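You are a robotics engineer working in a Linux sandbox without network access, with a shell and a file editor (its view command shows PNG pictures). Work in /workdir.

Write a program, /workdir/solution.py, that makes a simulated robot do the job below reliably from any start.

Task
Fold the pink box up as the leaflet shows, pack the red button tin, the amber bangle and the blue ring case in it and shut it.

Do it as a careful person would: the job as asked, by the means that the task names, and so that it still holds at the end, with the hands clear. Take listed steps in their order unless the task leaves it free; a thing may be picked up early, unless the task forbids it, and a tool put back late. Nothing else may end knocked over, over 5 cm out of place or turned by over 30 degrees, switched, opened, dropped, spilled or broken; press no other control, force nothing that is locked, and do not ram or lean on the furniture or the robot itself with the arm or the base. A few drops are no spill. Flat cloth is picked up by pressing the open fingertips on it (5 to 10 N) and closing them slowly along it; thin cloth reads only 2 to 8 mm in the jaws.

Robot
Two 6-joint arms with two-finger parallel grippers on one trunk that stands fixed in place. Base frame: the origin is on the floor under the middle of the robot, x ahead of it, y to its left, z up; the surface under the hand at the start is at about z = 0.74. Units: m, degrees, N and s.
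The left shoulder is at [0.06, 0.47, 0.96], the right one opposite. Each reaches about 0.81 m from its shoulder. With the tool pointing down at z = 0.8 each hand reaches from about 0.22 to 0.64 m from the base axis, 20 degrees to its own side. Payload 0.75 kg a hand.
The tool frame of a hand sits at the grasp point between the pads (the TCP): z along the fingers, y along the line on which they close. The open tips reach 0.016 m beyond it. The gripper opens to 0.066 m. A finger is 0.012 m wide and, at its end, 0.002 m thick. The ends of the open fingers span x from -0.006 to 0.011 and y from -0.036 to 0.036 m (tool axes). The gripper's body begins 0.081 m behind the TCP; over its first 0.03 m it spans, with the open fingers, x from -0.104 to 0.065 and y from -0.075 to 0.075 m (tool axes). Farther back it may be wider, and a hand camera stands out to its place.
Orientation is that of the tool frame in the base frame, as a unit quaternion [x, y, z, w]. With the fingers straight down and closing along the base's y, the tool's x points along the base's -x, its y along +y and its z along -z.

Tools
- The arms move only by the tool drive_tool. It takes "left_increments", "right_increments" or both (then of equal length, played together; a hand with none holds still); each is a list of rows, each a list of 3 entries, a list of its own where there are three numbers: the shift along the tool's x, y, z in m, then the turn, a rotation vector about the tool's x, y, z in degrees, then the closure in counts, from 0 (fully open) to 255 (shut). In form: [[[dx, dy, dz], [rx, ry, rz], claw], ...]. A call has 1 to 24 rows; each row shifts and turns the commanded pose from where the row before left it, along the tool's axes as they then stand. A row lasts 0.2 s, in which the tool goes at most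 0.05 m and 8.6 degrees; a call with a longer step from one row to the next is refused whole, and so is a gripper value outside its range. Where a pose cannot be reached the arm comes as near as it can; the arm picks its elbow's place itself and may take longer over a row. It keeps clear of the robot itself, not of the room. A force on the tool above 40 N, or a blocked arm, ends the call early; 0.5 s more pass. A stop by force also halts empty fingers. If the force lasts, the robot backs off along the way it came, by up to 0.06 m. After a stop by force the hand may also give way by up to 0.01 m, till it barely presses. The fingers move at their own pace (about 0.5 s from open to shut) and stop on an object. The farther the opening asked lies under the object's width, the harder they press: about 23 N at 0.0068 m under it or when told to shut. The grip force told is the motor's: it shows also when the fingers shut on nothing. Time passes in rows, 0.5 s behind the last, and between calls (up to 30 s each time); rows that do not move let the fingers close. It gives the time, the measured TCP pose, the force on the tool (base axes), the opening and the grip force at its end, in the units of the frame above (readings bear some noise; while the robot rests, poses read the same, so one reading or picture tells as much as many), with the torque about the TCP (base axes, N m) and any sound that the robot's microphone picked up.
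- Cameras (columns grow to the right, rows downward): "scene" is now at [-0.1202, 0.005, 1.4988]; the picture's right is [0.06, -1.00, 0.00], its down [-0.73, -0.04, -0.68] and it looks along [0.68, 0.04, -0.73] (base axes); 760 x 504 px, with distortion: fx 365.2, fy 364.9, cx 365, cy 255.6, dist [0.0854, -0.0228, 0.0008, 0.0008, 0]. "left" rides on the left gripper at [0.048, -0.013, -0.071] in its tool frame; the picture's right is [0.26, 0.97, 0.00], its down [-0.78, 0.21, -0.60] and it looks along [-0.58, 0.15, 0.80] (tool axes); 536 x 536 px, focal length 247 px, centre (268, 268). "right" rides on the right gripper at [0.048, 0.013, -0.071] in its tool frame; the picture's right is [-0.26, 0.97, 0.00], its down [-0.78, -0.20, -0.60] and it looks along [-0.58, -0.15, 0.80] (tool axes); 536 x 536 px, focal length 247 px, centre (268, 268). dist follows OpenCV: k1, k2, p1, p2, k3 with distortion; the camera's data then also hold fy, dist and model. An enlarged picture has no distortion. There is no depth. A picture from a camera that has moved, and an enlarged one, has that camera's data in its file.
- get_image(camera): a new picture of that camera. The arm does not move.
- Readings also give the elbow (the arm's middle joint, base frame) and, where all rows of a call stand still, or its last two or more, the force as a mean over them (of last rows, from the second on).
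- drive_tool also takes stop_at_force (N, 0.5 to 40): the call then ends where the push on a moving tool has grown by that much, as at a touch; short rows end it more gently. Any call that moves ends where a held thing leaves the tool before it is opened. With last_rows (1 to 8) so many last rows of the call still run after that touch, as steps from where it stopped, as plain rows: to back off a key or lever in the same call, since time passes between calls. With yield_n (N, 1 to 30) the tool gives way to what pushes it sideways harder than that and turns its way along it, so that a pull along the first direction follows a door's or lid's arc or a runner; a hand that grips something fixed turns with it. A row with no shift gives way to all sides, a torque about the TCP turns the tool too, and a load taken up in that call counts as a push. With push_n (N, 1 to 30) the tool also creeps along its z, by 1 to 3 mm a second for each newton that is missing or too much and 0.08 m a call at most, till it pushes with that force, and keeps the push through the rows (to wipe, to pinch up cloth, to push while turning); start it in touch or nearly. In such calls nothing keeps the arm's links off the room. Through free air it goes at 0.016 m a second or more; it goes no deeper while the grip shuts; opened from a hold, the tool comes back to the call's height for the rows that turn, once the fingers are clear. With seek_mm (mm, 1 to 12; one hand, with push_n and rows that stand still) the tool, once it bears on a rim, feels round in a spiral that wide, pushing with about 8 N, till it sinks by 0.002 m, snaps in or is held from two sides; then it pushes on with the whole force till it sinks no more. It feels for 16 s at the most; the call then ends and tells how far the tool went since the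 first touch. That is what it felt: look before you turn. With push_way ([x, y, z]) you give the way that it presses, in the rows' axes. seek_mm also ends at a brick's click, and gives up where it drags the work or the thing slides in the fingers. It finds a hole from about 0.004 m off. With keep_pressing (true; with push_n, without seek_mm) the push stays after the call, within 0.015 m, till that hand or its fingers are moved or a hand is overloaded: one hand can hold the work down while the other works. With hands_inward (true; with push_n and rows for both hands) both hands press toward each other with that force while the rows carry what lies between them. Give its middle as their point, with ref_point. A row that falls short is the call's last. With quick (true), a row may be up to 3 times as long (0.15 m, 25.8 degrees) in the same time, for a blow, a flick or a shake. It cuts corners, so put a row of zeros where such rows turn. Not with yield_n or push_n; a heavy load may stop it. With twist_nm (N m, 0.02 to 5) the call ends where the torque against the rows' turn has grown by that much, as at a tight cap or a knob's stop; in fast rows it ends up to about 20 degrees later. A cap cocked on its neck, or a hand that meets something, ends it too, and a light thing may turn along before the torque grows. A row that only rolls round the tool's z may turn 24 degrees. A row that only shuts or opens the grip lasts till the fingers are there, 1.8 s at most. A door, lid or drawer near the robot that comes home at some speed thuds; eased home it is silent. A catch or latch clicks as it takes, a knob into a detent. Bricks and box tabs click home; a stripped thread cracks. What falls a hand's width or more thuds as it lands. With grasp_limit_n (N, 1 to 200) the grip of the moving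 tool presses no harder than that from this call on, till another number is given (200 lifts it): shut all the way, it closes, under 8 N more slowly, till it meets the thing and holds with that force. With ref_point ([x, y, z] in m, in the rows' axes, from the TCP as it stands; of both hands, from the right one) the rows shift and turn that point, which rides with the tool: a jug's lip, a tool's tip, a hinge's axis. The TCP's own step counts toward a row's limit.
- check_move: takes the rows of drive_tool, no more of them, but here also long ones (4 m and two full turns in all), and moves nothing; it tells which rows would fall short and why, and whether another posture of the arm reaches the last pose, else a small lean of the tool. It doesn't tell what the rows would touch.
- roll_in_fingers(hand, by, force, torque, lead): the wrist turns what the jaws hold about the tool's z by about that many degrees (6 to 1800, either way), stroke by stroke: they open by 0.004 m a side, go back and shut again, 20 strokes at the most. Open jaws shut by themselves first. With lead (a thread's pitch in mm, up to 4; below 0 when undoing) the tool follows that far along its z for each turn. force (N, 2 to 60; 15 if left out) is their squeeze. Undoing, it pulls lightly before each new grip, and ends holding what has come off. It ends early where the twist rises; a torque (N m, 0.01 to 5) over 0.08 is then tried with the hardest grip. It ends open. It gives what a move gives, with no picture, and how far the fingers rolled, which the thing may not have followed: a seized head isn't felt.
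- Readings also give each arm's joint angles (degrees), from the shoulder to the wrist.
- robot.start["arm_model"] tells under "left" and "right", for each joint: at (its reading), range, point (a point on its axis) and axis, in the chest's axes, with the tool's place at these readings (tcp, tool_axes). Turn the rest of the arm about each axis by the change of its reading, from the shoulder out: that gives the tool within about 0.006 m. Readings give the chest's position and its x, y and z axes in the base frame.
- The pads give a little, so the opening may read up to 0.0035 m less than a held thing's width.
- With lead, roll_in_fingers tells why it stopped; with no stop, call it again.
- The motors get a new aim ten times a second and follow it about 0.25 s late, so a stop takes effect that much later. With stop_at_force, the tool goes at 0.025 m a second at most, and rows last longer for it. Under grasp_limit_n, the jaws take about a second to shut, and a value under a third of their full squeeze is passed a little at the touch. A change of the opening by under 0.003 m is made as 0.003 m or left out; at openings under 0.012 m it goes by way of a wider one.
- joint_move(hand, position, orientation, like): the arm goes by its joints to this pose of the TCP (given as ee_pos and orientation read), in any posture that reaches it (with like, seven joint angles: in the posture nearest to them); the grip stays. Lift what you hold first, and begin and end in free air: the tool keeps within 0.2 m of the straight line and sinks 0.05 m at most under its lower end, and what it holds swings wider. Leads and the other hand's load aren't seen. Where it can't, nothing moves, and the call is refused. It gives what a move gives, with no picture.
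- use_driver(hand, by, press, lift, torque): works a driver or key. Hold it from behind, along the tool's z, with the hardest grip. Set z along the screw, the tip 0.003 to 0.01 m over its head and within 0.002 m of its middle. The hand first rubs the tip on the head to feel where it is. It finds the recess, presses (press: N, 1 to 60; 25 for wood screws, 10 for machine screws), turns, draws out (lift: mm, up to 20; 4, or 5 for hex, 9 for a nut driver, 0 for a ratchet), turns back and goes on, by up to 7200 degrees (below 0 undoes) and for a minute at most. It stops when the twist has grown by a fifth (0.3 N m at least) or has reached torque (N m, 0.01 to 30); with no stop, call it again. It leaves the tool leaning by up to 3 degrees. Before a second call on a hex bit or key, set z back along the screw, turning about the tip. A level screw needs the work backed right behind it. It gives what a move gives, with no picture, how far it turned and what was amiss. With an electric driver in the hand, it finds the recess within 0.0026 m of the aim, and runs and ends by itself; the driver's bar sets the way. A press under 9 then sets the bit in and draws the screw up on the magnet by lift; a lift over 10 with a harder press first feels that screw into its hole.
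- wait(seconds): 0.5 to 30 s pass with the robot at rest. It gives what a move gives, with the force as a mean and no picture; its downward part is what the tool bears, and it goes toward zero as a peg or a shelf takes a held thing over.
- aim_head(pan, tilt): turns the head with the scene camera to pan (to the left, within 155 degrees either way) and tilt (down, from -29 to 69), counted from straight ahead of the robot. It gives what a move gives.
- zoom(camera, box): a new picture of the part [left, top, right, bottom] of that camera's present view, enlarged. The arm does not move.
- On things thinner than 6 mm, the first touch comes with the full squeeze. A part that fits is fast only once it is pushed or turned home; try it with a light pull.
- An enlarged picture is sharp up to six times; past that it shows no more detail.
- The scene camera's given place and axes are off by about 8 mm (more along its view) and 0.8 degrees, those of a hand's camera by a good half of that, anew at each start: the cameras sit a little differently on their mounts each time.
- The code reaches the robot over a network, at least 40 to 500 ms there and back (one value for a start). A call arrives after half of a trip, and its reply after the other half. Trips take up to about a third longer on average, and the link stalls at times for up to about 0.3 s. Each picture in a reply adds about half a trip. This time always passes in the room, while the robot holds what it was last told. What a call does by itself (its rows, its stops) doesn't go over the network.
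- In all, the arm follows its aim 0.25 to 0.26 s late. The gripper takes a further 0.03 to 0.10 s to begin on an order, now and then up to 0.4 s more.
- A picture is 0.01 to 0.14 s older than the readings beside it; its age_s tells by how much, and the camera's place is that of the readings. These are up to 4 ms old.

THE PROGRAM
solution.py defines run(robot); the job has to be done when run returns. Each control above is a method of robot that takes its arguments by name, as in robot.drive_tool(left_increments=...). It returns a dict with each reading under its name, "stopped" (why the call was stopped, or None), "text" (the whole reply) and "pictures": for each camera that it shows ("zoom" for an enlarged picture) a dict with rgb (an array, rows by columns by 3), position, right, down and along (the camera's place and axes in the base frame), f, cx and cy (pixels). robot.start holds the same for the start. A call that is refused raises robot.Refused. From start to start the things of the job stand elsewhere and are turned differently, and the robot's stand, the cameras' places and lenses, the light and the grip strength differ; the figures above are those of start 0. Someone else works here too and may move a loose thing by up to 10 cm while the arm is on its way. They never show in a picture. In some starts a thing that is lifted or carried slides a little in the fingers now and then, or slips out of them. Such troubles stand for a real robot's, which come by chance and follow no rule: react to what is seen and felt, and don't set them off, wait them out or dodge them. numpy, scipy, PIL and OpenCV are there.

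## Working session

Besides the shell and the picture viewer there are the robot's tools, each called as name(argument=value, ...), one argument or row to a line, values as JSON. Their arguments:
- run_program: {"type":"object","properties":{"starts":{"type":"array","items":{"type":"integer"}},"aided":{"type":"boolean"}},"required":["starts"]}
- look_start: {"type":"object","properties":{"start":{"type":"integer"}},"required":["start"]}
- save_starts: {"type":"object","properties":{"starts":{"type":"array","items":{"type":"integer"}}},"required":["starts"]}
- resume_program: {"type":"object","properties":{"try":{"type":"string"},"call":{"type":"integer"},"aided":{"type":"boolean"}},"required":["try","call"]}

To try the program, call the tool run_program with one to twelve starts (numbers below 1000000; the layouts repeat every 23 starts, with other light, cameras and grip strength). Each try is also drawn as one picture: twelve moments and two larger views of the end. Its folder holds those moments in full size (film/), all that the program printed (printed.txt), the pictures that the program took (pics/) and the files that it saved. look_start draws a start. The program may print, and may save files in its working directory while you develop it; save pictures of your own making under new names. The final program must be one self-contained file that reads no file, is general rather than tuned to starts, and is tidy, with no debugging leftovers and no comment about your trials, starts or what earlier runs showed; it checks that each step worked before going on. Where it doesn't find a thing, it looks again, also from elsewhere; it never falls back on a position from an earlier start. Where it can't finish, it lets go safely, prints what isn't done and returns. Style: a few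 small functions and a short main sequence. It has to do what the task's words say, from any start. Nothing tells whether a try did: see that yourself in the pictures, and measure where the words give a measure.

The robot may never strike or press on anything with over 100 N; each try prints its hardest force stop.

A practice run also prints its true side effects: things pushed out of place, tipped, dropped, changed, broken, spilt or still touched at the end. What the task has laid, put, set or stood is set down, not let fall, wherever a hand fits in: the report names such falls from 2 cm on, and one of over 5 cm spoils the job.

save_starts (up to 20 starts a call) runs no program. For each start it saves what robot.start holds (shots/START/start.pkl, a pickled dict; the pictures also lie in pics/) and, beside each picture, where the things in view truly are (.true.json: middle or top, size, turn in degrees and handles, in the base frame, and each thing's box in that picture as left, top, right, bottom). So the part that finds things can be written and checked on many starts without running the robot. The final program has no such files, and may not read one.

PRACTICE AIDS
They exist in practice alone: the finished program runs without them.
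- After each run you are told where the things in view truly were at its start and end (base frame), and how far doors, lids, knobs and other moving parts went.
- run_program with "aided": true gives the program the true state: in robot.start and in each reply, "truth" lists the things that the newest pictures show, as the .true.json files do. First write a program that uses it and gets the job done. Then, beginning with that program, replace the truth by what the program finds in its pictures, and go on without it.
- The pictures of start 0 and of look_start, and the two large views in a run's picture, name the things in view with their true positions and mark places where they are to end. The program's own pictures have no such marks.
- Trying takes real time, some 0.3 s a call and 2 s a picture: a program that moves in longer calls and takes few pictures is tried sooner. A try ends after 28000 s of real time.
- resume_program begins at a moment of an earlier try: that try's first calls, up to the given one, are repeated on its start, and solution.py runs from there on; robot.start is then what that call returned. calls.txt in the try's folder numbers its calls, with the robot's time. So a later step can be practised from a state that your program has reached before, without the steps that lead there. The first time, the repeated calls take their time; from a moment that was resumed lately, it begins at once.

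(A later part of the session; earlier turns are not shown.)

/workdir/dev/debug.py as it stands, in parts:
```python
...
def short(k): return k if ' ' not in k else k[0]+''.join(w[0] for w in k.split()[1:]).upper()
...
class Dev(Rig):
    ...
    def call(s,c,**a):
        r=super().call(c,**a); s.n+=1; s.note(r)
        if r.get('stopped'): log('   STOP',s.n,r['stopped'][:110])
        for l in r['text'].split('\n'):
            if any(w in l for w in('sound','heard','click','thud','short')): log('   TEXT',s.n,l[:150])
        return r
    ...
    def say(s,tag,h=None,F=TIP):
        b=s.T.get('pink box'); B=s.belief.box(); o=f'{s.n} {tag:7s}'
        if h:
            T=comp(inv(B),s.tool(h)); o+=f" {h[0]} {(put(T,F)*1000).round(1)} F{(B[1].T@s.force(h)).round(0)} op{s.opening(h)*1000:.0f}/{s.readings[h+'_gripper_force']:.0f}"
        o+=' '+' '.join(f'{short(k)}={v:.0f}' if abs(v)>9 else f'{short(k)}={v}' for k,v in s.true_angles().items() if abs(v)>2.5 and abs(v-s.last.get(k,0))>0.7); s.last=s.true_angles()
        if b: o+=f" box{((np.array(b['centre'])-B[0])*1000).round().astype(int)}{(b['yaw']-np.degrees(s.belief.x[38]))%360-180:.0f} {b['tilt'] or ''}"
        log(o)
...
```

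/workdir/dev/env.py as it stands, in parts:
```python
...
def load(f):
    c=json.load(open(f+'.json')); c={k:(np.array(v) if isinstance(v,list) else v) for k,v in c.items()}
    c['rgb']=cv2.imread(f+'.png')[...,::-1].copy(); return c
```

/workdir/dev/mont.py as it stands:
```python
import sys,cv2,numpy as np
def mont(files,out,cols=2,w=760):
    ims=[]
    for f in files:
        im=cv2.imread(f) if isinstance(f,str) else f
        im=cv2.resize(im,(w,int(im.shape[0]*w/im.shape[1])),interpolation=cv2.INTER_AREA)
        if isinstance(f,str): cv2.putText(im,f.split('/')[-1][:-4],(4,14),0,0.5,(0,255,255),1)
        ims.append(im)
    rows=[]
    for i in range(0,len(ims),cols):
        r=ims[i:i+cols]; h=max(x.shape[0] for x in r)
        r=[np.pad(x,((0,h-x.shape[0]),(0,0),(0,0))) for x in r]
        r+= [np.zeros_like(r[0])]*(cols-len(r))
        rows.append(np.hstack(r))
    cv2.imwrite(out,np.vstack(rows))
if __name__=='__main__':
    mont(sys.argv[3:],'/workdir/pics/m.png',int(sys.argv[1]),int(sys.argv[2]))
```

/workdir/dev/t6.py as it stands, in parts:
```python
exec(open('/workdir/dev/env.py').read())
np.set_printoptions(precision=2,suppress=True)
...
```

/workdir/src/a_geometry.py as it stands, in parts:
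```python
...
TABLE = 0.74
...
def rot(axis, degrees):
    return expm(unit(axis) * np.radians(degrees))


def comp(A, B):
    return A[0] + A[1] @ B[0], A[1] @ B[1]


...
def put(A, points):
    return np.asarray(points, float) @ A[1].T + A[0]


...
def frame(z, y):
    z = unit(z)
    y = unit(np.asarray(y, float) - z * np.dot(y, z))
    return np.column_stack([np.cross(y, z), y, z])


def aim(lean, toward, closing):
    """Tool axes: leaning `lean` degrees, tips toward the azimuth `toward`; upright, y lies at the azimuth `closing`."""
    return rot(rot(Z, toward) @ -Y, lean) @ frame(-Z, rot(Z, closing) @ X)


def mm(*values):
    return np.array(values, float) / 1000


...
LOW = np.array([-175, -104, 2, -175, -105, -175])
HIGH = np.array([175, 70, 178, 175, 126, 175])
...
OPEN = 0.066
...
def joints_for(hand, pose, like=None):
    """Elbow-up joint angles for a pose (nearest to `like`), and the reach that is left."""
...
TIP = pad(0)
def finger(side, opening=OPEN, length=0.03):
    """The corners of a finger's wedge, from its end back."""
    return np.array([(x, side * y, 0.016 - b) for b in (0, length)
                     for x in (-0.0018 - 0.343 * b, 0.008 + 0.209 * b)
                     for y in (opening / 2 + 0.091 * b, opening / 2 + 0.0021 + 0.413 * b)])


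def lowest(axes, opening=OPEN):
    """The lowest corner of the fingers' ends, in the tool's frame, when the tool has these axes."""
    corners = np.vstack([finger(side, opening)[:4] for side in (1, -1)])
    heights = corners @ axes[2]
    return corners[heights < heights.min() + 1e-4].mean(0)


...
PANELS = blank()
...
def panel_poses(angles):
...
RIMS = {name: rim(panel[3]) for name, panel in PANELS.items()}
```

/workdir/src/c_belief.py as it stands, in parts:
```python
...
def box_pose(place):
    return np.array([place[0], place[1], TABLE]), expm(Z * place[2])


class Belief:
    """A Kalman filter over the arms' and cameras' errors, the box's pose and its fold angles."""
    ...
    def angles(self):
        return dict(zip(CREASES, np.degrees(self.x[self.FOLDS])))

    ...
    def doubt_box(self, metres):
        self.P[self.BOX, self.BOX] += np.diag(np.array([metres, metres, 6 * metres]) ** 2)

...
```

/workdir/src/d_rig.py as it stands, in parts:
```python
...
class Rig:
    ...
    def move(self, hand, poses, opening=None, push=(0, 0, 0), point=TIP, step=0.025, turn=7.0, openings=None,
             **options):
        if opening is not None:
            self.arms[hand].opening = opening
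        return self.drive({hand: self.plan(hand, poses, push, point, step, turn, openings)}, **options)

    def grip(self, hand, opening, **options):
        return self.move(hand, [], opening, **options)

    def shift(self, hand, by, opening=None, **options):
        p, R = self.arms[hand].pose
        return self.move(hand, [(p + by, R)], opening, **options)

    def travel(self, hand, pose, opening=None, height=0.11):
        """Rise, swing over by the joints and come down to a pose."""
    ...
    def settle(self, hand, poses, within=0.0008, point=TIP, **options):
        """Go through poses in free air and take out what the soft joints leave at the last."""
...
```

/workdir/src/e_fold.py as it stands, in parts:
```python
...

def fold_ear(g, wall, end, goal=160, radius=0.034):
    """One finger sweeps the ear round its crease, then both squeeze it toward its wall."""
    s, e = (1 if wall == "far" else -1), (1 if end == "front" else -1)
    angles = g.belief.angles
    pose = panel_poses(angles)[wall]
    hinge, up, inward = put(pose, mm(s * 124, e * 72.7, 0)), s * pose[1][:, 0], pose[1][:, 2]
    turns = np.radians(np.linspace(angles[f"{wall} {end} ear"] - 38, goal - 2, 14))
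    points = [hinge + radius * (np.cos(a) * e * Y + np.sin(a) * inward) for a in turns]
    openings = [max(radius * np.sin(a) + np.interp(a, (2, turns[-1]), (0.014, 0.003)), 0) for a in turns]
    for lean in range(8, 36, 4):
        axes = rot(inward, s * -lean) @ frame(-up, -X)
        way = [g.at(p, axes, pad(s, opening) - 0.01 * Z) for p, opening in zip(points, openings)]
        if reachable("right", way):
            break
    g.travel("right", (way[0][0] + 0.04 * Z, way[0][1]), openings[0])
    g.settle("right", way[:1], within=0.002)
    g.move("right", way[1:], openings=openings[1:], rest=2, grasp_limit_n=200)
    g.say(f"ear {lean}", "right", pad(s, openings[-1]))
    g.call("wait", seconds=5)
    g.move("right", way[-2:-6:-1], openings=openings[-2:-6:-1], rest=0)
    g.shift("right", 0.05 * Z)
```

```bash
cd /workdir; cat src/b_vision.py src/c_belief.py; cat dev/debug.py dev/mk.sh dev/last.sh dev/m.sh; tail -30 solution.py
```

```text
# ---------------------------------------------------------------- pictures


class Picture:
    """One camera picture, with how pink and how bright each pixel is."""

    def __init__(self, data):
        self.data = data
        self.pose = (np.array(data["position"], float),
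                     frame(data["along"], np.array(data["down"], float)))
        self.rgb = cv2.GaussianBlur(data["rgb"].astype(np.float32), (0, 0), 0.9)
        r, g, b = cv2.split(self.rgb)
        self.light = (r + g + b) / 3
        self.pink = np.where(r > g, (r + b - 2 * g) / (self.light + 12), 0).astype(np.float32)

    def project(self, camera, points):
        c, d = self.data, (points - camera[0]) @ camera[1]
        x, y = (d[..., i] / np.maximum(d[..., 2], 0.01) for i in (0, 1))
        if c.get("dist") is not None:
            k1, k2, p1, p2, k3 = c["dist"]
            r2 = np.minimum(x * x + y * y, 2.5)
            g = 1 + k1 * r2 + k2 * r2**2 + k3 * r2**3
            x, y = x * g + 2 * p1 * x * y + p2 * (r2 + 2 * x * x), y * g + p1 * (r2 + 2 * y * y) + 2 * p2 * x * y
        return np.stack([c["f"] * x + c["cx"] - 0.5, c.get("fy", c["f"]) * y + c["cy"] - 0.5], -1)

    def silhouette(self, camera, angles):
        mask = np.zeros(self.light.shape, np.uint8)
        for name, pose in panel_poses(angles).items():
            outline = put(pose, PANELS[name][3])
            if ((outline - camera[0]) @ camera[1][:, 2]).max() > 0.01:
                corners = np.clip(self.project(camera, outline), -8000, 8000)
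                cv2.fillPoly(mask, [np.round(corners * 4).astype(np.int32)], 1, shift=2)
        return mask

    def levels(self, mask):
        """How pink the card and its surroundings are, and the light below which a pixel is the robot."""
        card = (mask > 0) & (self.pink > 0.2)
        if card.sum() < 200:
            return 0.35, 0.0, 50.0
        light = np.median(self.light[card])
        rest = (mask == 0) & (self.light > 0.45 * light) & (self.pink < 0.2)
        return np.median(self.pink[card]), np.median(self.pink[rest]) if rest.any() else 0.0, 0.36 * light


def sample(image, pixels):
    p = pixels.astype(np.float32).reshape(len(pixels), -1, 2)
    return cv2.remap(image, p[..., 0], p[..., 1], cv2.INTER_LINEAR).reshape(pixels.shape[:-1])


def card_edges(picture, camera, angles, reach):
    """For each panel: its rim points on the silhouette, the card's edge seen next to them and the normals."""
    mask = picture.silhouette(camera, angles)
    card, rest, dark = picture.levels(mask)
    level, steps, found = (card + rest) / 2, np.arange(-reach - 5.0, reach + 6), {}
    for name, pose in panel_poses(angles).items():
        points, ways = RIMS[name]
        face = np.sign((camera[0] - put(pose, points[0])) @ pose[1][:, 2])
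        points = points + 0.0009 * face * Z
        p = picture.project(camera, put(pose, points))
        d = picture.project(camera, put(pose, points + 1e-4 * ways)) - p
        n = face * np.stack([-d[:, 1], d[:, 0]], 1) / (np.linalg.norm(d, axis=1, keepdims=True) + 1e-12)
        ok = (p > 3).all(1) & (p < np.array(mask.shape[::-1]) - 4).all(1)
        ok &= (put(pose, points) - camera[0]) @ camera[1][:, 2] > 0.02
        ok &= ~sample(mask, p[:, None] + np.array([3, 6, 10])[:, None] * n[:, None]).any(1)
        if not ok.any():
            continue
        points, p, n = points[ok], p[ok], n[ok]
        lines = p[:, None] + steps[:, None] * n[:, None]
        pink, light, i = sample(picture.pink, lines), sample(picture.light, lines), np.arange(5, len(steps) - 6)
        on = pink > level
        edge = on[:, i - 4] & on[:, i - 2] & on[:, i] & ~on[:, i + 1] & ~on[:, i + 3] & ~on[:, i + 5]
        edge &= (light[:, i - 3] > dark) & (light[:, i + 5] > dark) & (pink[:, i - 3] < card + 0.35)
        rows = np.flatnonzero(edge.any(1))
        if len(rows):
            j = i[np.where(edge[rows], abs(steps[i] + 0.5), 1e9).argmin(1)]
            shift = steps[j] + (pink[rows, j] - level) / (pink[rows, j] - pink[rows, j + 1])
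            found[name] = points[rows], p[rows] + shift[:, None] * n[rows], n[rows]
    return found


def fit_card(picture, camera, angles, covariance, reaches):
    """Fit the camera's pose in the box frame and the fold angles: their change, its covariance, the points that agree."""
    prior, y = np.linalg.inv(covariance), np.zeros(len(covariance))

    def state(y):
        return nudge(camera, y), {name: angles[name] + np.degrees(a) for name, a in zip(CREASES, y[6:])}

    def misfit(y):
        at, folds = state(y)
        poses = panel_poses(folds)
        return np.concatenate([[]] + [((picture.project(at, put(poses[name], points)) - seen) * n).sum(1)
                                      for name, (points, seen, n) in found.items()])

    for reach in reaches:
        found, spread = card_edges(picture, *state(y), reach), max(0.5, reach / 4)
        e = misfit(y)
        J = np.stack([(misfit(y + d) - e) / 1e-5 for d in 1e-5 * np.eye(len(y))], 1)
        for _ in range(3):
            weight = 1 / (1 + (e / spread) ** 2) / (3 * spread) ** 2
            information = J.T @ (J * weight[:, None]) + prior
            y = y - np.linalg.solve(information, J.T @ (weight * e) + prior @ y)
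            e = misfit(y)
    return y, np.linalg.inv(information), int((abs(e) < 1.5).sum())


def finger_edges(picture, camera, reach):
    """The open fingers' outline in a hand camera: rows of two corners and a pixel seen between them."""
    rows, steps = [], np.arange(-reach - 3.0, reach + 4)
    for corners in (finger(1), finger(-1)):
        p = picture.project(camera, corners)
        hull = cv2.convexHull(p.astype(np.float32), returnPoints=False)[:, 0]
        for a, b in zip(hull, np.roll(hull, -1)):
            length = np.linalg.norm(p[b] - p[a])
            if min(a, b) > 3 or length < 8:
                continue
            d = (p[b] - p[a]) / length
            n = np.array([d[1], -d[0]]) * np.sign((p[a] - p.mean(0)) @ [d[1], -d[0]])
            starts = p[a] + np.arange(3, length - 2, 3)[:, None] * d
            for start, v in zip(starts, sample(picture.light, starts[:, None] + steps[:, None] * n)):
                j = ((v[2:] - v[:-2]) / (v[2:] + v[:-2] + 20))[2:-2].argmax() + 3
                if v[j + 3] > 1.6 * v[j - 3] + 10:
                    at = np.interp((v[j - 3] + v[j + 3]) / 2, np.maximum.accumulate(v[j - 3:j + 4]), steps[j - 3:j + 4])
                    rows.append((*corners[a], *corners[b], *(start + at * n)))
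    return np.array(rows).reshape(-1, 8)


def find_mount(picture, told):
    """Where a hand camera really sits on its tool, from the open fingers that it sees."""
    def misfit(x):
        a = picture.project(nudge(told, x), edges[:, :3])
        d, seen = picture.project(nudge(told, x), edges[:, 3:6]) - a, edges[:, 6:] - a
        e = (d[:, 0] * seen[:, 1] - d[:, 1] * seen[:, 0]) / np.linalg.norm(d, axis=1) / max(reach / 4, 0.5)
        return np.r_[np.sign(e) * np.sqrt(np.log1p(e**2)) / 2, x / mm(3, 3, 7, 4, 4, 4)]

    x = np.zeros(6)
    for reach in (30, 20, 12, 8, 5, 3):
        edges = finger_edges(picture, nudge(told, x), reach)
        x = least_squares(misfit, x, x_scale=0.001, max_nfev=8).x
    return nudge(told, x)


# ---------------------------------------------------------------- what the robot believes


def box_pose(place):
    return np.array([place[0], place[1], TABLE]), expm(Z * place[2])


class Belief:
    """A Kalman filter over the arms' and cameras' errors, the box's pose and its fold angles."""

    JOINTS = {"left": slice(0, 6), "right": slice(6, 12)}
    SHIFT = {"left": slice(12, 15), "right": slice(15, 18)}
    CAMERA = {"left": slice(18, 24), "right": slice(24, 30), "scene": slice(30, 36)}
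    BOX, FOLDS = slice(36, 39), slice(39, 39 + len(CREASES))

    def __init__(self):
        arm, mount = np.radians([1, 1, 1.3, 3.5, 1.5, 3.5]), mm(0.7, 0.7, 0.7, 5, 5, 5)
        self.P = np.diag(np.r_[arm, arm, [0.001] * 6, mount, mount, mm(6, 6, 12, 14, 14, 14),
                               0.01, 0.01, 0.03, [0.002] * len(CREASES)] ** 2)
        self.x = np.zeros(len(self.P))
        self.mount = {}

    def box(self, x=None):
        return box_pose((self.x if x is None else x)[self.BOX])

    @property
    def angles(self):
        return dict(zip(CREASES, np.degrees(self.x[self.FOLDS])))

    def expect(self, name, degrees, doubt):
        """Start afresh on a fold angle."""
        i = self.FOLDS.start + CREASES.index(name)
        self.P[i], self.P[:, i] = 0, 0
        self.x[i], self.P[i, i] = np.radians(degrees), np.radians(doubt) ** 2

    def doubt_box(self, metres):
        self.P[self.BOX, self.BOX] += np.diag(np.array([metres, metres, 6 * metres]) ** 2)

    def tool(self, hand, q, x=None):
        """Where the tool is when its joints read so."""
        x = self.x if x is None else x
        p, R = chain(hand, q + np.degrees(x[self.JOINTS[hand]]))[2]
        return p + x[self.SHIFT[hand]], R

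    def joints(self, hand, pose, like):
        """What the joints read when the tool is truly at a pose."""
        q = joints_for(hand, (pose[0] - self.x[self.SHIFT[hand]], pose[1]), like)[0]
        return q - np.degrees(self.x[self.JOINTS[hand]])

    def camera(self, name, picture, q=None, x=None):
        """The true pose of the camera that took a picture."""
        x = self.x if x is None else x
        pose = picture.pose if name == "scene" else comp(self.tool(name, q, x), self.mount[name])
        return nudge(pose, x[self.CAMERA[name]])

    def update(self, name, picture, q=None, reaches=(30, 20, 12, 8, 5, 3, 3), least=40):
        """Take in a picture of the box; tells how many edge points agree with the result."""
        def view(x):
            return comp(inv(self.box(x)), self.camera(name, picture, q, x))

        now, n = view(self.x), len(self.x)
        G = np.vstack([np.stack([change(now, view(self.x + d)) / 1e-4 for d in 1e-4 * np.eye(n)], 1),
                       np.eye(n)[self.FOLDS]])
        slack = mm(0.5, 0.5, 0.5, 1, 1, 1) if name == "scene" else mm(0.8, 0.8, 0.8, 4, 4, 4)
        before = G @ self.P @ G.T + np.diag(np.r_[slack, [0.003] * len(CREASES)] ** 2)
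        y, after, agree = fit_card(picture, now, self.angles, before, reaches)
        if agree >= least:
            gain = self.P @ G.T @ np.linalg.inv(before)
            self.x = self.x + gain @ y
            self.P = self.P - gain @ (before - after) @ gain.T
        return agree


import pickle, traceback, time
np.set_printoptions(precision=4, suppress=True, linewidth=170)
LOG = open('log.txt', 'w')
def log(*a): print(*a, file=LOG); LOG.flush()
NAMES={'front wall':'front','wall top':'top','inner wall':'inner','back wall':'back','lid':'lid','lid flap':'flap','left side':'far','right side':'near','left front ear':'far front ear','left back ear':'far back ear','right front ear':'near front ear','right back ear':'near back ear','left lid wing':'far wing','right lid wing':'near wing'}
def short(k): return k if ' ' not in k else k[0]+''.join(w[0] for w in k.split()[1:]).upper()
def overlay(pic,camera,ang):
    im=pic.data['rgb'][...,::-1].copy()
    for k,T in panel_poses(ang).items(): cv2.polylines(im,[np.round(np.clip(pic.project(camera,put(T,PANELS[k][3])),-4000,4000)*8).astype(np.int32)],True,(0,255,0),1,cv2.LINE_AA,3)
    return im
class Dev(Rig):
    def __init__(s,robot):
        s.T={}; s.last={}; s.n=0; s.marks={}; s.k=0
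        if robot.start['time_s']>0:
            st=pickle.load(open('/workdir/dev/state.pkl','rb')); s.__dict__.update(st); s.belief=Belief(); s.belief.__dict__.update(st['belief']); s.scene=Picture(st['scene']); s.arms={h:Arm(None) for h in HANDS}; [s.arms[h].__dict__.update(st['arms'][h]) for h in HANDS]; [a.__dict__.update(opening=OPEN*(1-a.__dict__.pop('claw')/255)) for a in s.arms.values() if 'claw' in a.__dict__]; s.robot=robot; s.readings.update(robot.start); s.marks={}
        else: super().__init__(robot)
        s.note(robot.start)
    def note(s,r):
        for t in r.get('truth',[]): s.T[t['name'].replace('pink box ','')]=t
    def call(s,c,**a):
        r=super().call(c,**a); s.n+=1; s.note(r)
        if r.get('stopped'): log('   STOP',s.n,r['stopped'][:110])
        for l in r['text'].split('\n'):
            if any(w in l for w in('sound','heard','click','thud','short')): log('   TEXT',s.n,l[:150])
        return r
    def mark(s,name):
        st={k:v for k,v in s.__dict__.items() if k not in('robot','marks','say')}; st['belief']=dict(s.belief.__dict__); st['arms']={h:dict(a.__dict__) for h,a in s.arms.items()}; st['scene']=s.scene.data; st['readings']={k:v for k,v in s.readings.items() if k!='pictures'}
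        pickle.dump(st,open(f'state_{name}.pkl','wb')); log('== mark',name,'call',s.n,'t',s.readings['time_s'])
    def true_angles(s): return {NAMES[k]:t['now'] for k,t in s.T.items() if k in NAMES}
    def cheat(s,box=False):
        for k,a in s.true_angles().items(): s.belief.expect(k,a,0.3)
        if box: b=s.T['pink box']; s.belief.x[Belief.BOX]=*b['centre'][:2],np.radians((b['yaw']+360)%360-180)
    def track(s):
        s.say('see'); s.cheat(True); s.belief.x[36:38]-=s.off
    def say(s,tag,h=None,F=TIP):
        b=s.T.get('pink box'); B=s.belief.box(); o=f'{s.n} {tag:7s}'
        if h:
            T=comp(inv(B),s.tool(h)); o+=f" {h[0]} {(put(T,F)*1000).round(1)} F{(B[1].T@s.force(h)).round(0)} op{s.opening(h)*1000:.0f}/{s.readings[h+'_gripper_force']:.0f}"
        o+=' '+' '.join(f'{short(k)}={v:.0f}' if abs(v)>9 else f'{short(k)}={v}' for k,v in s.true_angles().items() if abs(v)>2.5 and abs(v-s.last.get(k,0))>0.7); s.last=s.true_angles()
        if b: o+=f" box{((np.array(b['centre'])-B[0])*1000).round().astype(int)}{(b['yaw']-np.degrees(s.belief.x[38]))%360-180:.0f} {b['tilt'] or ''}"
        log(o)
    def snap(s,P=None,r=0.1):
        P=put(s.belief.box(),np.zeros(3) if P is None else P); return s.close_up([P-r*Y,P+r*Y])
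def run(robot):
    g=Dev(robot)
    try: main(g)
    except Exception: log(traceback.format_exc()[-800:])
    g.mark('end')
def calibrate(g):
    g.cheat(True)
    g.move('left',[(np.array([0.28,0.3,1.0]),aim(0,0,90))]); g.move('right',[(np.array([0.28,-0.4,1.0]),aim(0,0,90))],rest=2)
    n=[g.look(reaches=(40,30,20,12,8,5,3,3))]
    for h,s in(('right',-1),('left',1)):
        for p,R in(([-70,60*s,110],aim(15,-90*s,90)),([-50,40*s,90],aim(35,-110*s,90-50*s)),([20,50*s,80],aim(25,-20*s,90-90*s))):
            g.move(h,[g.at(mm(*p),R)],rest=3); n.append(g.look(h,reaches=(50,40,30,20,12,8,5,3,3)))
        g.move(h,[(np.array([0.3,0.3*s,0.95]),aim(0,0,90))])
    g.off=np.array(g.T['pink box']['centre'][:2])-g.belief.x[36:38]
    g.say(f'cal{n}'); g.mark('cal')
#!/bin/bash
cat /workdir/src/[a-y]_*.py /workdir/dev/debug.py - > /workdir/solution.py
#!/bin/bash
cd /workdir; d=$(ls -d runs/* | tail -1); cat $d/log.txt; ls $d/pics 2>/dev/null | grep png | grep -v 000_ | sed "s/.png//" | tr "\n" " "
#!/bin/bash
# m.sh cols width [ids]: montage of the last run's pictures
cd /workdir; d=$(ls -d runs/* | tail -1); c=$1; w=$2; shift 2
if [ $# = 0 ]; then f=$(ls $d/pics/*.png | grep -v /000_); else f=$(for i in "$@"; do ls $d/pics/${i}_*.png; done); fi
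python3 dev/mont.py $c $w $f
        if h:
            T=comp(inv(B),s.tool(h)); o+=f" {h[0]} {(put(T,F)*1000).round(1)} F{(B[1].T@s.force(h)).round(0)} op{s.opening(h)*1000:.0f}/{s.readings[h+'_gripper_force']:.0f}"
        o+=' '+' '.join(f'{short(k)}={v:.0f}' if abs(v)>9 else f'{short(k)}={v}' for k,v in s.true_angles().items() if abs(v)>2.5 and abs(v-s.last.get(k,0))>0.7); s.last=s.true_angles()
        if b: o+=f" box{((np.array(b['centre'])-B[0])*1000).round().astype(int)}{(b['yaw']-np.degrees(s.belief.x[38]))%360-180:.0f} {b['tilt'] or ''}"
        log(o)
    def snap(s,P=None,r=0.1):
        P=put(s.belief.box(),np.zeros(3) if P is None else P); return s.close_up([P-r*Y,P+r*Y])
def run(robot):
    g=Dev(robot)
    try: main(g)
    except Exception: log(traceback.format_exc()[-800:])
    g.mark('end')
def calibrate(g):
    g.cheat(True)
    g.move('left',[(np.array([0.28,0.3,1.0]),aim(0,0,90))]); g.move('right',[(np.array([0.28,-0.4,1.0]),aim(0,0,90))],rest=2)
    n=[g.look(reaches=(40,30,20,12,8,5,3,3))]
    for h,s in(('right',-1),('left',1)):
        for p,R in(([-70,60*s,110],aim(15,-90*s,90)),([-50,40*s,90],aim(35,-110*s,90-50*s)),([20,50*s,80],aim(25,-20*s,90-90*s))):
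            g.move(h,[g.at(mm(*p),R)],rest=3); n.append(g.look(h,reaches=(50,40,30,20,12,8,5,3,3)))
        g.move(h,[(np.array([0.3,0.3*s,0.95]),aim(0,0,90))])
    g.off=np.array(g.T['pink box']['centre'][:2])-g.belief.x[36:38]
    g.say(f'cal{n}'); g.mark('cal')
def main(g):
    g.track()
    for wall,s in (('near',-1),('far',1)):
        if s>0: slide(g,{'left':mm(0,160,2),'right':mm(0,-200,2)},np.array([0.33,-0.14,0.0])); g.track(); g.mark('near_ears')
        hold(g,'left',mm(-40*s,160,2),aim(33,-80,0)); g.say('hold','left')
        for end in ('back','front'):
            fold_ear(g,wall,end); g.track()
        g.snap(r=0.2); let_go(g,'left')
```

resume_program(
  try="034_start5",
  call=170,
  aided=true,
)

```text
start 5: the program ran to its end; ended at 565 s after 52 calls; force stops 1, the hardest at 42 N; side effects: none; picture: runs/035_start5/film.png
truly, at the start (base frame, m): pink box middle [0.416, -0.016, 0.741], turned 178.0 degrees; red button tin middle [0.443, 0.259, 0.749], turned -97.0 degrees; pink box inside top [0.416, -0.017, 0.742], turned 178.0 degrees; amber bangle middle [0.56, 0.279, 0.749], turned -93.0 degrees; blue ring case middle [0.59, 0.191, 0.752], turned 130.0 degrees; pink box right side middle [0.303, -0.012, 0.741], turned to -0.0 degrees (shut 90.0, open 0.0); pink box right back ear middle [0.3, -0.114, 0.741], turned to 0.0 degrees (shut 90.0, open 0.0); pink box inner wall middle [0.421, 0.144, 0.741], turned to -0.0 degrees (shut 90.0, open 0.0); small folded orange t-shirt middle [0.44, 0.485, 0.771], turned -89.0 degrees; pink box wall top middle [0.42, 0.115, 0.741], turned to -0.0 degrees (shut 90.0, open 0.0); pink box right front ear middle [0.307, 0.09, 0.741], turned to -0.0 degrees (shut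 90.0, open 0.0); pink box back wall middle [0.412, -0.118, 0.741], turned to -0.0 degrees (shut 90.0, open 0.0); pink box right lid wing middle [0.307, -0.215, 0.741], turned to 0.0 degrees (shut 90.0, open 0.0); small folded blue t-shirt middle [0.443, 0.489, 0.75], turned -91.0 degrees; pink box front wall middle [0.419, 0.086, 0.741], turned to -0.0 degrees (shut 90.0, open 0.0); pink box lid middle [0.409, -0.215, 0.741], turned to 0.0 degrees (shut 90.0, open 0.0)
truly, at the end (base frame, m): pink box middle [0.377, -0.145, 0.741], turned -172.0 degrees; red button tin middle [0.443, 0.259, 0.749], turned -97.0 degrees; pink box inside top [0.377, -0.147, 0.743], turned -172.0 degrees; amber bangle middle [0.56, 0.279, 0.749], turned -93.0 degrees; blue ring case middle [0.59, 0.191, 0.752], turned 130.0 degrees; pink box left front ear middle [0.45, -0.031, 0.767], turned to 1.0 degrees (shut 90.0, open 0.0); pink box inner wall middle [0.353, 0.013, 0.741], turned to 0.1 degrees (shut 90.0, open 0.0); pink box wall top middle [0.357, -0.015, 0.741], turned to -0.2 degrees (shut 90.0, open 0.0); pink box right front ear middle [0.272, -0.058, 0.767], turned to 0.8 degrees (shut 90.0, open 0.0); pink box left side middle [0.466, -0.132, 0.767], turned to 81.2 degrees (shut 90.0, open 0.0); pink box front wall middle [0.362, -0.044, 0.741], turned to 0.0 degrees (shut 90.0, open 0.0); pink box right side middle [0.286, -0.159, 0.767], turned to 79.3 degrees (shut 90.0, open 0.0); pink box left back ear middle [0.481, -0.232, 0.767], turned to -0.1 degrees (shut 90.0, open 0.0); pink box back wall middle [0.392, -0.246, 0.741], turned to -0.0 degrees (shut 90.0, open 0.0); pink box right back ear middle [0.302, -0.259, 0.767], turned to 1.3 degrees (shut 90.0,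 open 0.0); pink box left lid wing middle [0.508, -0.331, 0.741], turned to 0.2 degrees (shut 90.0, open 0.0)
truly, parts that move: pink box right side turns from 90 (shut) to 0 (open) degrees: -0 at the start, -0 to 134.3 on the way, 79.3 at the end; pink box right back ear turns from 90 (shut) to 0 (open) degrees: 0 at the start, -0.1 to 2.2 on the way, 1.3 at the end; pink box inner wall turns from 90 (shut) to 0 (open) degrees: -0 at the start, -0 to 0.2 on the way, 0.1 at the end; pink box wall top turns from 90 (shut) to 0 (open) degrees: -0 at the start, -0.2 to 0.1 on the way, -0.2 at the end; pink box right front ear turns from 90 (shut) to 0 (open) degrees: -0 at the start, -0.4 to 1.2 on the way, 0.8 at the end; pink box back wall turns from 90 (shut) to 0 (open) degrees: -0 at the start, -1.6 to 2 on the way, -0 at the end; pink box right lid wing turns from 90 (shut) to 0 (open) degrees: 0 at the start, 0 to 2.3 on the way, 1.4 at the end; pink box front wall turns from 90 (shut) to 0 (open) degrees: -0 at the start, -0.1 to 0.6 on the way, 0 at the end
```

```bash
cd /workdir; dev/last.sh; ls runs | tail -3
```

```text
170 see      box[-4  1  1]0 
172 hold    l [ 42.2 158.8   5.1] F[-4.  3. 16.] op0/25  box[-4  1  1]0 
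178 ear 8   r [-78.6 -39.4  34.5] F[-3. -2.  1.] op16/0 near=96 box[4 0 1]2 
181 see     near=80 box[10 -2  1]4 
187 ear 8   r [-80.3  47.9  35. ] F[ 2.  3. -2.] op16/0 near=100 box[1 0 1]2 
190 see     near=80 box[1 0 1]2 
196 pressed l [  1.7 161.3   1.6] F[-2.  4.  8.] op0/26  box[-3  0  1]0 
196 pressed r [  -0.9 -196.5    3.9] F[-0.  1.  1.] op0/25  box[-3  0  1]0 
197 slid    l [-86.9 174.3   1.4] F[ 4. -5.  1.] op0/26  box[-42   8   1]8 
197 slid    r [-116.9 -183.2    3.6] F[ 3.  1. -2.] op0/26  box[-42   8   1]8 
199 see      box[58  1  1]12 
== mark near_ears call 199 t 505.2
201 hold    l [-37.1 159.5   4.7] F[-0.  3. 14.] op0/26  box[-4  1  1]0 
207 ear 8   r [ 81.3 -41.3  37.2] F[-4. -3.  0.] op16/0 far=100 box[-6  0  1]0 
210 see     far=81 box[-11  -2   1]-2 
216 ear 24  r [77.1 48.7 39.4] F[ 2.  1. -2.] op16/0 far=105 box[-8 -2  1]-1 
219 see     far=81 box[-9 -2  1]-2 
== mark end call 222 t 565.1
233_zoom 265_zoom 033_start5
034_start5
035_start5
```

View /workdir/runs/035_start5/film.png

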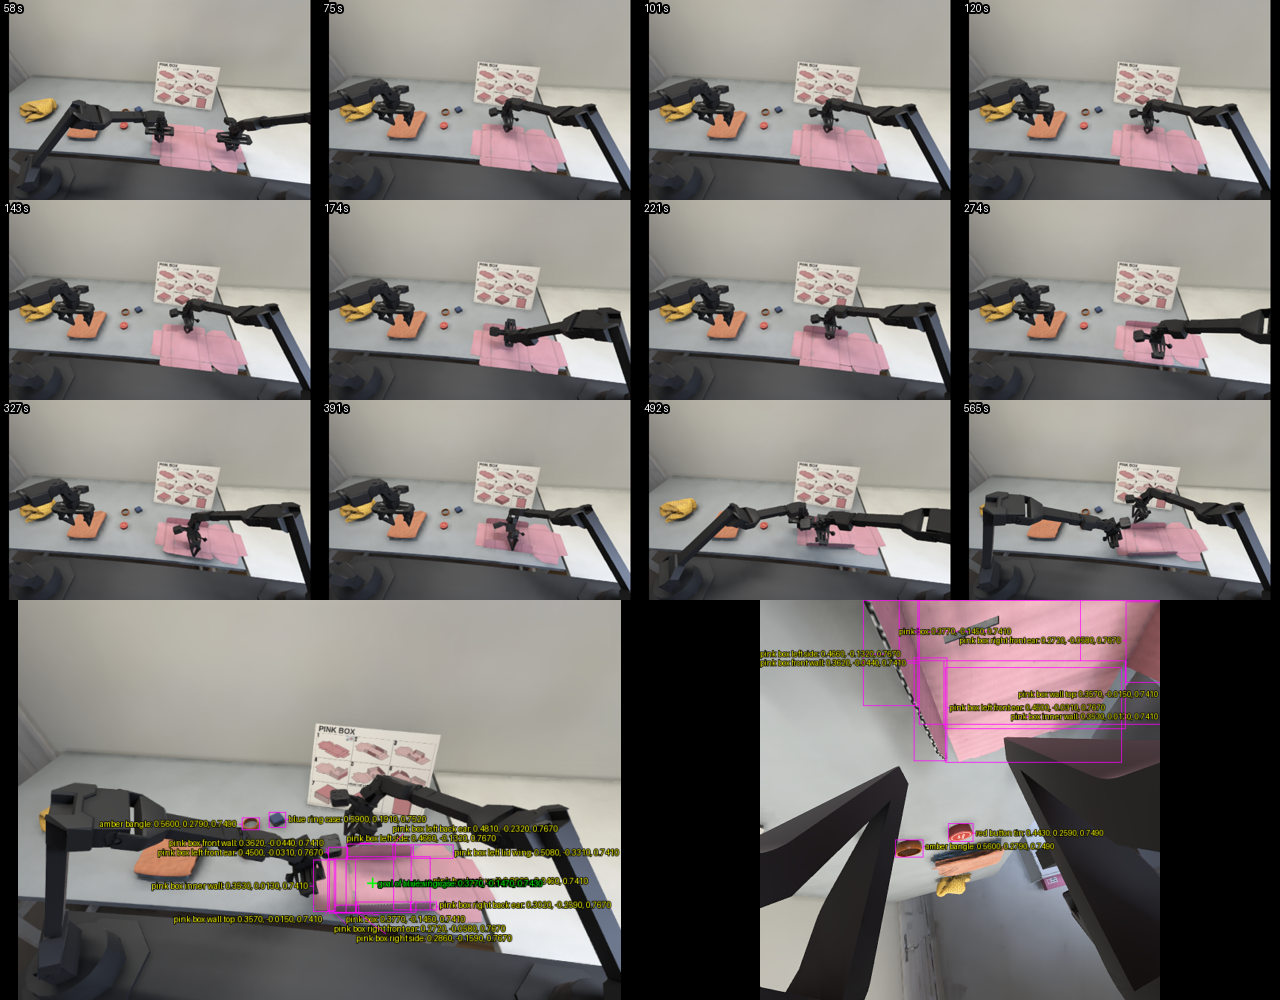

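```bash
cd /workdir; cat dev/env.py; python3 - <<'E'
import json,glob
for s in range(12):
    T={}
    for f in glob.glob(f'shots/{s}/**/*.true.json',recursive=True):
        d=json.load(open(f)); d=d if isinstance(d,list) else d.get('things',d.get('truth'))
        for t in d: T[t['name']]=t
    o=[]
    for k,t in T.items():
        if k.startswith('pink box '): continue
        c=t.get('centre') or t.get('top')
        o.append(f"{k.split()[-1][:6]}({c[0]:.2f},{c[1]:.2f})"+(f"{t['size'][0]:.2f}x{t['size'][1]:.2f}" if k.split()[-1] not in('tin','bangle','case','box') and 'size' in t else ''))
    print(s,' '.join(sorted(o)))
E
python3 dev/mont.py 4 470 $(for s in 0 1 2 3 4 5 6 7 8 9 10 11; do ls shots/$s/pics/*scene.png; done)
```

```text
import os,json,sys,glob;os.chdir('/tmp')
for f in sorted(glob.glob('/workdir/src/[a-y]_*.py'))+['/workdir/dev/debug.py']: exec(compile(open(f).read(),f,'exec'))
os.chdir('/workdir'); sys.path.insert(0,'/workdir/dev')
from mont import mont
def load(f):
    c=json.load(open(f+'.json')); c={k:(np.array(v) if isinstance(v,list) else v) for k,v in c.items()}
    c['rgb']=cv2.imread(f+'.png')[...,::-1].copy(); return c
0 bangle(0.49,0.15) box(0.36,-0.20) case(0.35,0.23) tin(0.34,0.09)
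1 bangle(0.47,0.14) box(0.30,-0.01) case(0.48,0.23) t-shir(0.34,0.43)0.19x0.23 t-shir(0.34,0.44)0.19x0.23 tin(0.30,0.26)
2 bangle(0.57,0.21) box(0.38,-0.10) case(0.43,0.23) t-shir(0.39,0.43)0.19x0.23 t-shir(0.39,0.44)0.19x0.23 tin(0.36,0.23)
3 bangle(0.28,0.20) box(0.36,-0.04) case(0.37,0.27) tin(0.51,0.16)
4 bangle(0.57,0.06) box(0.42,-0.11) case(0.32,0.21) tin(0.42,0.15)
5 bangle(0.56,0.28) box(0.42,-0.02) case(0.59,0.19) t-shir(0.44,0.48)0.19x0.23 t-shir(0.44,0.49)0.19x0.23 tin(0.44,0.26)
6 bangle(0.30,0.30) box(0.28,0.05) case(0.40,0.32) t-shir(0.34,0.48)0.19x0.23 t-shir(0.34,0.49)0.19x0.23 tin(0.52,0.30)
7 bangle(0.60,0.21) box(0.40,-0.12) case(0.32,0.16) tin(0.48,0.18)
8 bangle(0.49,0.08) box(0.38,-0.23) case(0.33,0.04) t-shir(0.39,0.34)0.19x0.23 t-shir(0.39,0.34)0.19x0.23 tin(0.47,0.17)
9 bangle(0.39,0.12) box(0.48,-0.17) case(0.59,0.19) tin(0.59,0.02)
10 bangle(0.54,0.18) box(0.33,-0.11) case(0.41,0.18) t-shir(0.39,0.43)0.19x0.23 t-shir(0.39,0.44)0.19x0.23 tin(0.31,0.13)
11 bangle(0.63,0.32) box(0.40,-0.00) case(0.35,0.34) tin(0.27,0.16)
```

View /workdir/pics/m.png

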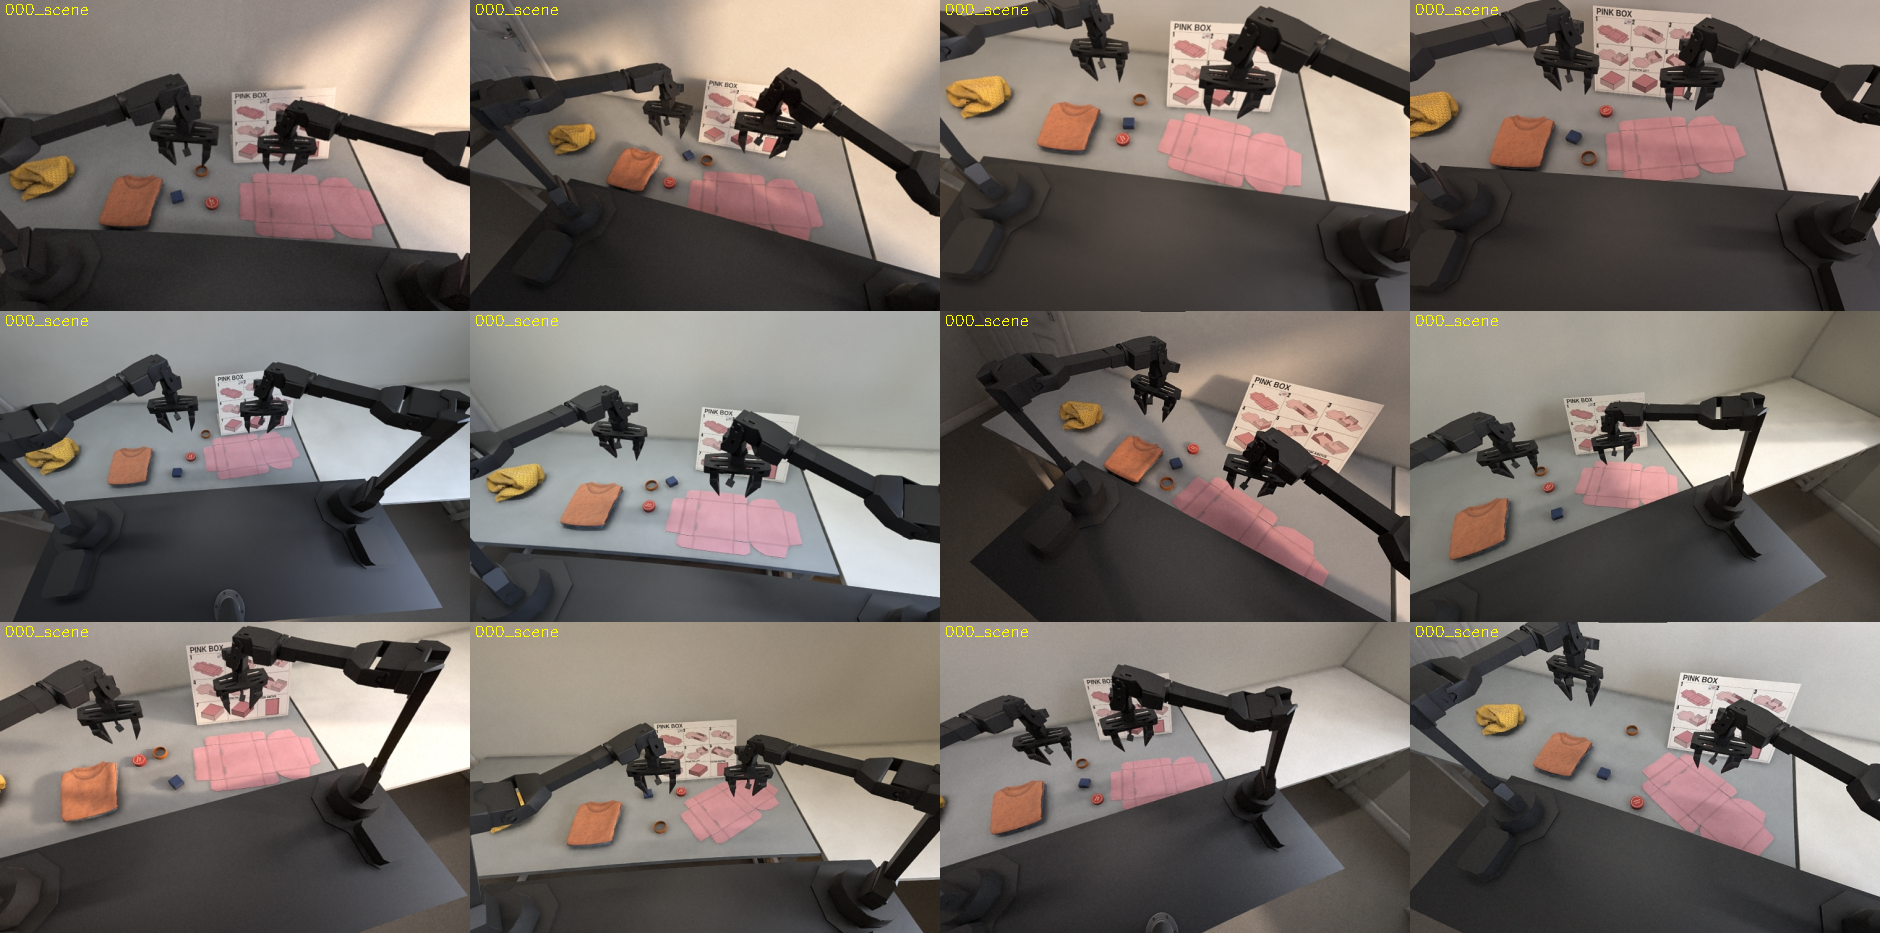

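```bash
cd /workdir; cat >> dev/env.py <<'E'
def body(op=OPEN):
    def box(x0,x1,y0,y1,b0,b1):
        g=np.stack(np.meshgrid(np.linspace(x0,x1,int((x1-x0)/6)+2),np.linspace(y0,y1,int((y1-y0)/6)+2),np.linspace(b0,b1,int((b1-b0)/6)+2)),-1).reshape(-1,3); g[:,2]=16-g[:,2]; return g/1000
    P={'rail':box(-35,35,-77,77,90,140),'cube':box(30,66,-25,25,70,105),'d405':box(-118,-35,-25,25,120,180),'wrist':box(-35,35,-35,35,140,250)}
    P['fing']=np.vstack([finger(s,op,l)[4:] for s in(1,-1) for l in np.arange(0.001,0.075,0.004)])
    return P
def gap(A,B,oa=0,ob=0):
    from scipy.spatial import cKDTree
    a,b=body(oa),body(ob); r=min((cKDTree(put(A,p)).query(put(B,q))[0].min(),k,l) for k,p in a.items() for l,q in b.items()); return round(r[0]*1000),r[1],r[2]
def cardgap(A,ang,op=0,skip=()):
    from scipy.spatial import cKDTree
    out={}
    for k,T in panel_poses(ang).items():
        if k in skip: continue
        o=PANELS[k][3]; c=o.mean(0); t=cKDTree(put(T,np.vstack([c+(RIMS[k][0]-c)*f for f in np.linspace(0.05,1,12)])))
        for l,q in body(op).items():
            d=t.query(put(A,q))[0].min()*1000
            if d<8: out[short(k)+':'+l]=round(d)
    return out
E
python3 - <<'E'
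import re
s=open('/workdir/src/e_fold.py').read()
i=s.index('def fold_ear')
s=s[:i]+'''def comfort(hand, poses):
    """How far the worst joint stays from the end of its range along these poses, in degrees."""
    q, spare = joints_for(hand, poses[0])[0], []
    for pose in poses:
        q = joints_for(hand, pose, q)[0]
        spare.append(min((q - LOW).min(), (HIGH - q).min()))
    return min(spare)


def take_edge(g, hand, pose, wide=0.034):
    """Come down astride the top edge of a standing panel and grip it."""
    g.travel(hand, (pose[0] - 0.035 * pose[1][:, 2], pose[1]), wide, height=0.09)
    g.settle(hand, [pose], within=0.002)
    g.grip(hand, 0, grasp_limit_n=15, rest=6)


def leave_edge(g, hand, wide=0.02):
    g.grip(hand, wide, grasp_limit_n=200, rest=2)
    g.shift(hand, -0.04 * g.arms[hand].pose[1][:, 2])


def carry(g, hand, wall, goal):
    """Slide the box to (x, y, yaw) by one of its standing side walls."""
    s = 1 if wall == "far" else -1
    top = put(panel_poses(g.belief.angles)[wall], mm(s * 118, 0, 0))
    start = g.belief.x[Belief.BOX].copy()
    boxes = [box_pose(start + t * (goal - start)) for t in np.linspace(0, 1, 5)]
    ways = [[comp(box, (top - axes @ TIP, axes)) for box in boxes] for axes in (aim(0, 0, 0), aim(0, 0, 180))]
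    way = max(ways, key=lambda way: comfort(hand, way))
    take_edge(g, hand, way[0])
    g.settle(hand, way[1:], within=0.002, step=0.012, turn=3)
    leave_edge(g, hand, 0.034)
    g.belief.x[Belief.BOX] = goal
    g.belief.doubt_box(0.006)


def fold_ear(g, wall, end, goal=145, radius=0.033):
    """Grip the ear by its top edge, turn it well past square about its crease and let it come back."""
    s, e = (1 if wall == "far" else -1), (1 if end == "front" else -1)
    name = f"{wall} {end} ear"

    def pose(angle, flip):
        way = rot(Z, s * e * angle) @ (e * Y)
        return g.at(mm(s * 86.3, e * 72.7, 33) + radius * way, frame(-Z, flip * np.cross(Z, way)))

    turns = np.linspace(g.belief.angles[name], goal, 12)
    flip = max((1, -1), key=lambda flip: comfort("right", [pose(angle, flip) for angle in turns]))
    first = pose(turns[0], flip)
    spot = put(panel_poses(g.belief.angles)[name], mm(s * 121, e * 72.7, 0) + e * radius * Y)
    take_edge(g, "right", g.at(spot * [1, 1, 0] + 0.033 * Z, g.belief.box()[1].T @ first[1]))
    g.say("gripped", "right")
    g.move("right", [pose(angle, flip) for angle in turns], rest=2)
    g.say("turned", "right")
    g.call("wait", seconds=5)
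    g.move("right", [pose(angle, flip) for angle in np.linspace(goal, 85, 5)], rest=0)
    leave_edge(g, "right")
'''
open('/workdir/src/e_fold.py','w').write(s)
E
cat > /tmp/t.py <<'E'
exec(open('/workdir/dev/env.py').read())
B=box_pose([0.385,-0.15,0])
def at(p,R,of=TIP): return comp(B,(p-R@of,R))
for s in(-1,1):
  e=1
  def pose(angle, flip):
        way = rot(Z, s * e * angle) @ (e * Y)
        return at(mm(s * 86.3, e * 72.7, 33) + 0.033 * way, frame(-Z, flip * np.cross(Z, way)))
  T=np.linspace(0,145,12)
  c={f:round(comfort('right',[pose(a,f) for a in T])) for f in(1,-1)}; f=max(c,key=c.get); print(s,c)
  for cl in(0,90,135,45):
    R=aim(35,-80,cl); L=at(mm(-50*s,165,2),R,lowest(R,0))
    print(cl,round(joints_for('left',L)[1],3),min(gap(L,pose(a,f)) for a in T),{k:round((put(L,p)[:,2].min()-TABLE)*1000) for k,p in body(0).items()})
E
python3 /tmp/t.py
```

```text
-1 {1: 29, -1: -115}
0 0.113 (0, 'd405', 'd405') {'rail': 53, 'cube': 24, 'd405': 122, 'wrist': 98, 'fing': 3}
90 0.112 (1, 'rail', 'd405') {'rail': 31, 'cube': 41, 'd405': 92, 'wrist': 95, 'fing': 3}
135 0.117 (21, 'rail', 'd405') {'rail': 30, 'cube': 59, 'd405': 51, 'wrist': 90, 'fing': 3}
45 0.112 (1, 'rail', 'd405') {'rail': 38, 'cube': 25, 'd405': 113, 'wrist': 93, 'fing': 3}
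1 {1: -17, -1: 7}
0 0.179 (31, 'rail', 'cube') {'rail': 53, 'cube': 24, 'd405': 122, 'wrist': 98, 'fing': 3}
90 0.179 (31, 'rail', 'rail') {'rail': 31, 'cube': 41, 'd405': 92, 'wrist': 95, 'fing': 3}
135 0.183 (35, 'rail', 'cube') {'rail': 30, 'cube': 59, 'd405': 51, 'wrist': 90, 'fing': 3}
45 0.179 (8, 'd405', 'rail') {'rail': 38, 'cube': 25, 'd405': 113, 'wrist': 93, 'fing': 3}
```

```bash
cd /workdir; cat > /tmp/t.py <<'E'
exec(open('/workdir/dev/env.py').read())
from scipy.spatial import cKDTree
B=box_pose([0.385,-0.15,0])
def at(p,R,of=TIP): return comp(B,(p-R@of,R))
bd=np.vstack(list(body(0).values()))
for s,f in((-1,1),(1,-1)):
  e=1
  def pose(angle, flip):
        way = rot(Z, s * e * angle) @ (e * Y)
        return at(mm(s * 86.3, e * 72.7, 33) + 0.033 * way, frame(-Z, flip * np.cross(Z, way)))
  t=cKDTree(np.vstack([put(pose(a,f),bd[::2]) for a in np.linspace(0,145,16)]))
  res=[]
  for lean in(28,35):
   for tw in(-60,-75,-90,-105):
    for cl in(90,120,150,180):
      R=aim(lean,tw,cl); L=at(mm(-58*s,167,2),R,lowest(R,0))
      low=min((put(L,p)[:,2].min()-TABLE)*1000 for k,p in body(0).items() if k!='fing')
      res.append((round(t.query(put(L,bd[::5]))[0].min()*1000),lean,tw,cl,round(low),round(joints_for('left',L)[1],3),round(comfort('left',[L]))))
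  print(s,sorted([r for r in res if r[4]>=29])[::-1][:8])
E
python3 /tmp/t.py
```

```text
-1 [(30, 35, -90, 180, 34, np.float64(0.098), 19), (30, 35, -105, 150, 33, np.float64(0.07), 14), (28, 28, -105, 150, 52, np.float64(0.061), 14), (27, 35, -75, 150, 32, np.float64(0.118), 23), (27, 35, -105, 120, 32, np.float64(0.071), 15), (27, 28, -105, 120, 46, np.float64(0.062), 14), (25, 35, -90, 150, 36, np.float64(0.097), 19), (24, 28, -90, 150, 50, np.float64(0.083), 18)]
1 [(53, 35, -60, 90, 31, np.float64(0.197), 33), (51, 35, -60, 150, 29, np.float64(0.2), 33), (50, 35, -60, 180, 36, np.float64(0.2), 33), (45, 35, -60, 120, 33, np.float64(0.2), 33), (43, 35, -75, 180, 33, np.float64(0.194), 32), (43, 35, -75, 90, 30, np.float64(0.19), 32), (41, 35, -75, 150, 32, np.float64(0.194), 32), (40, 35, -75, 120, 29, np.float64(0.194), 32)]
```

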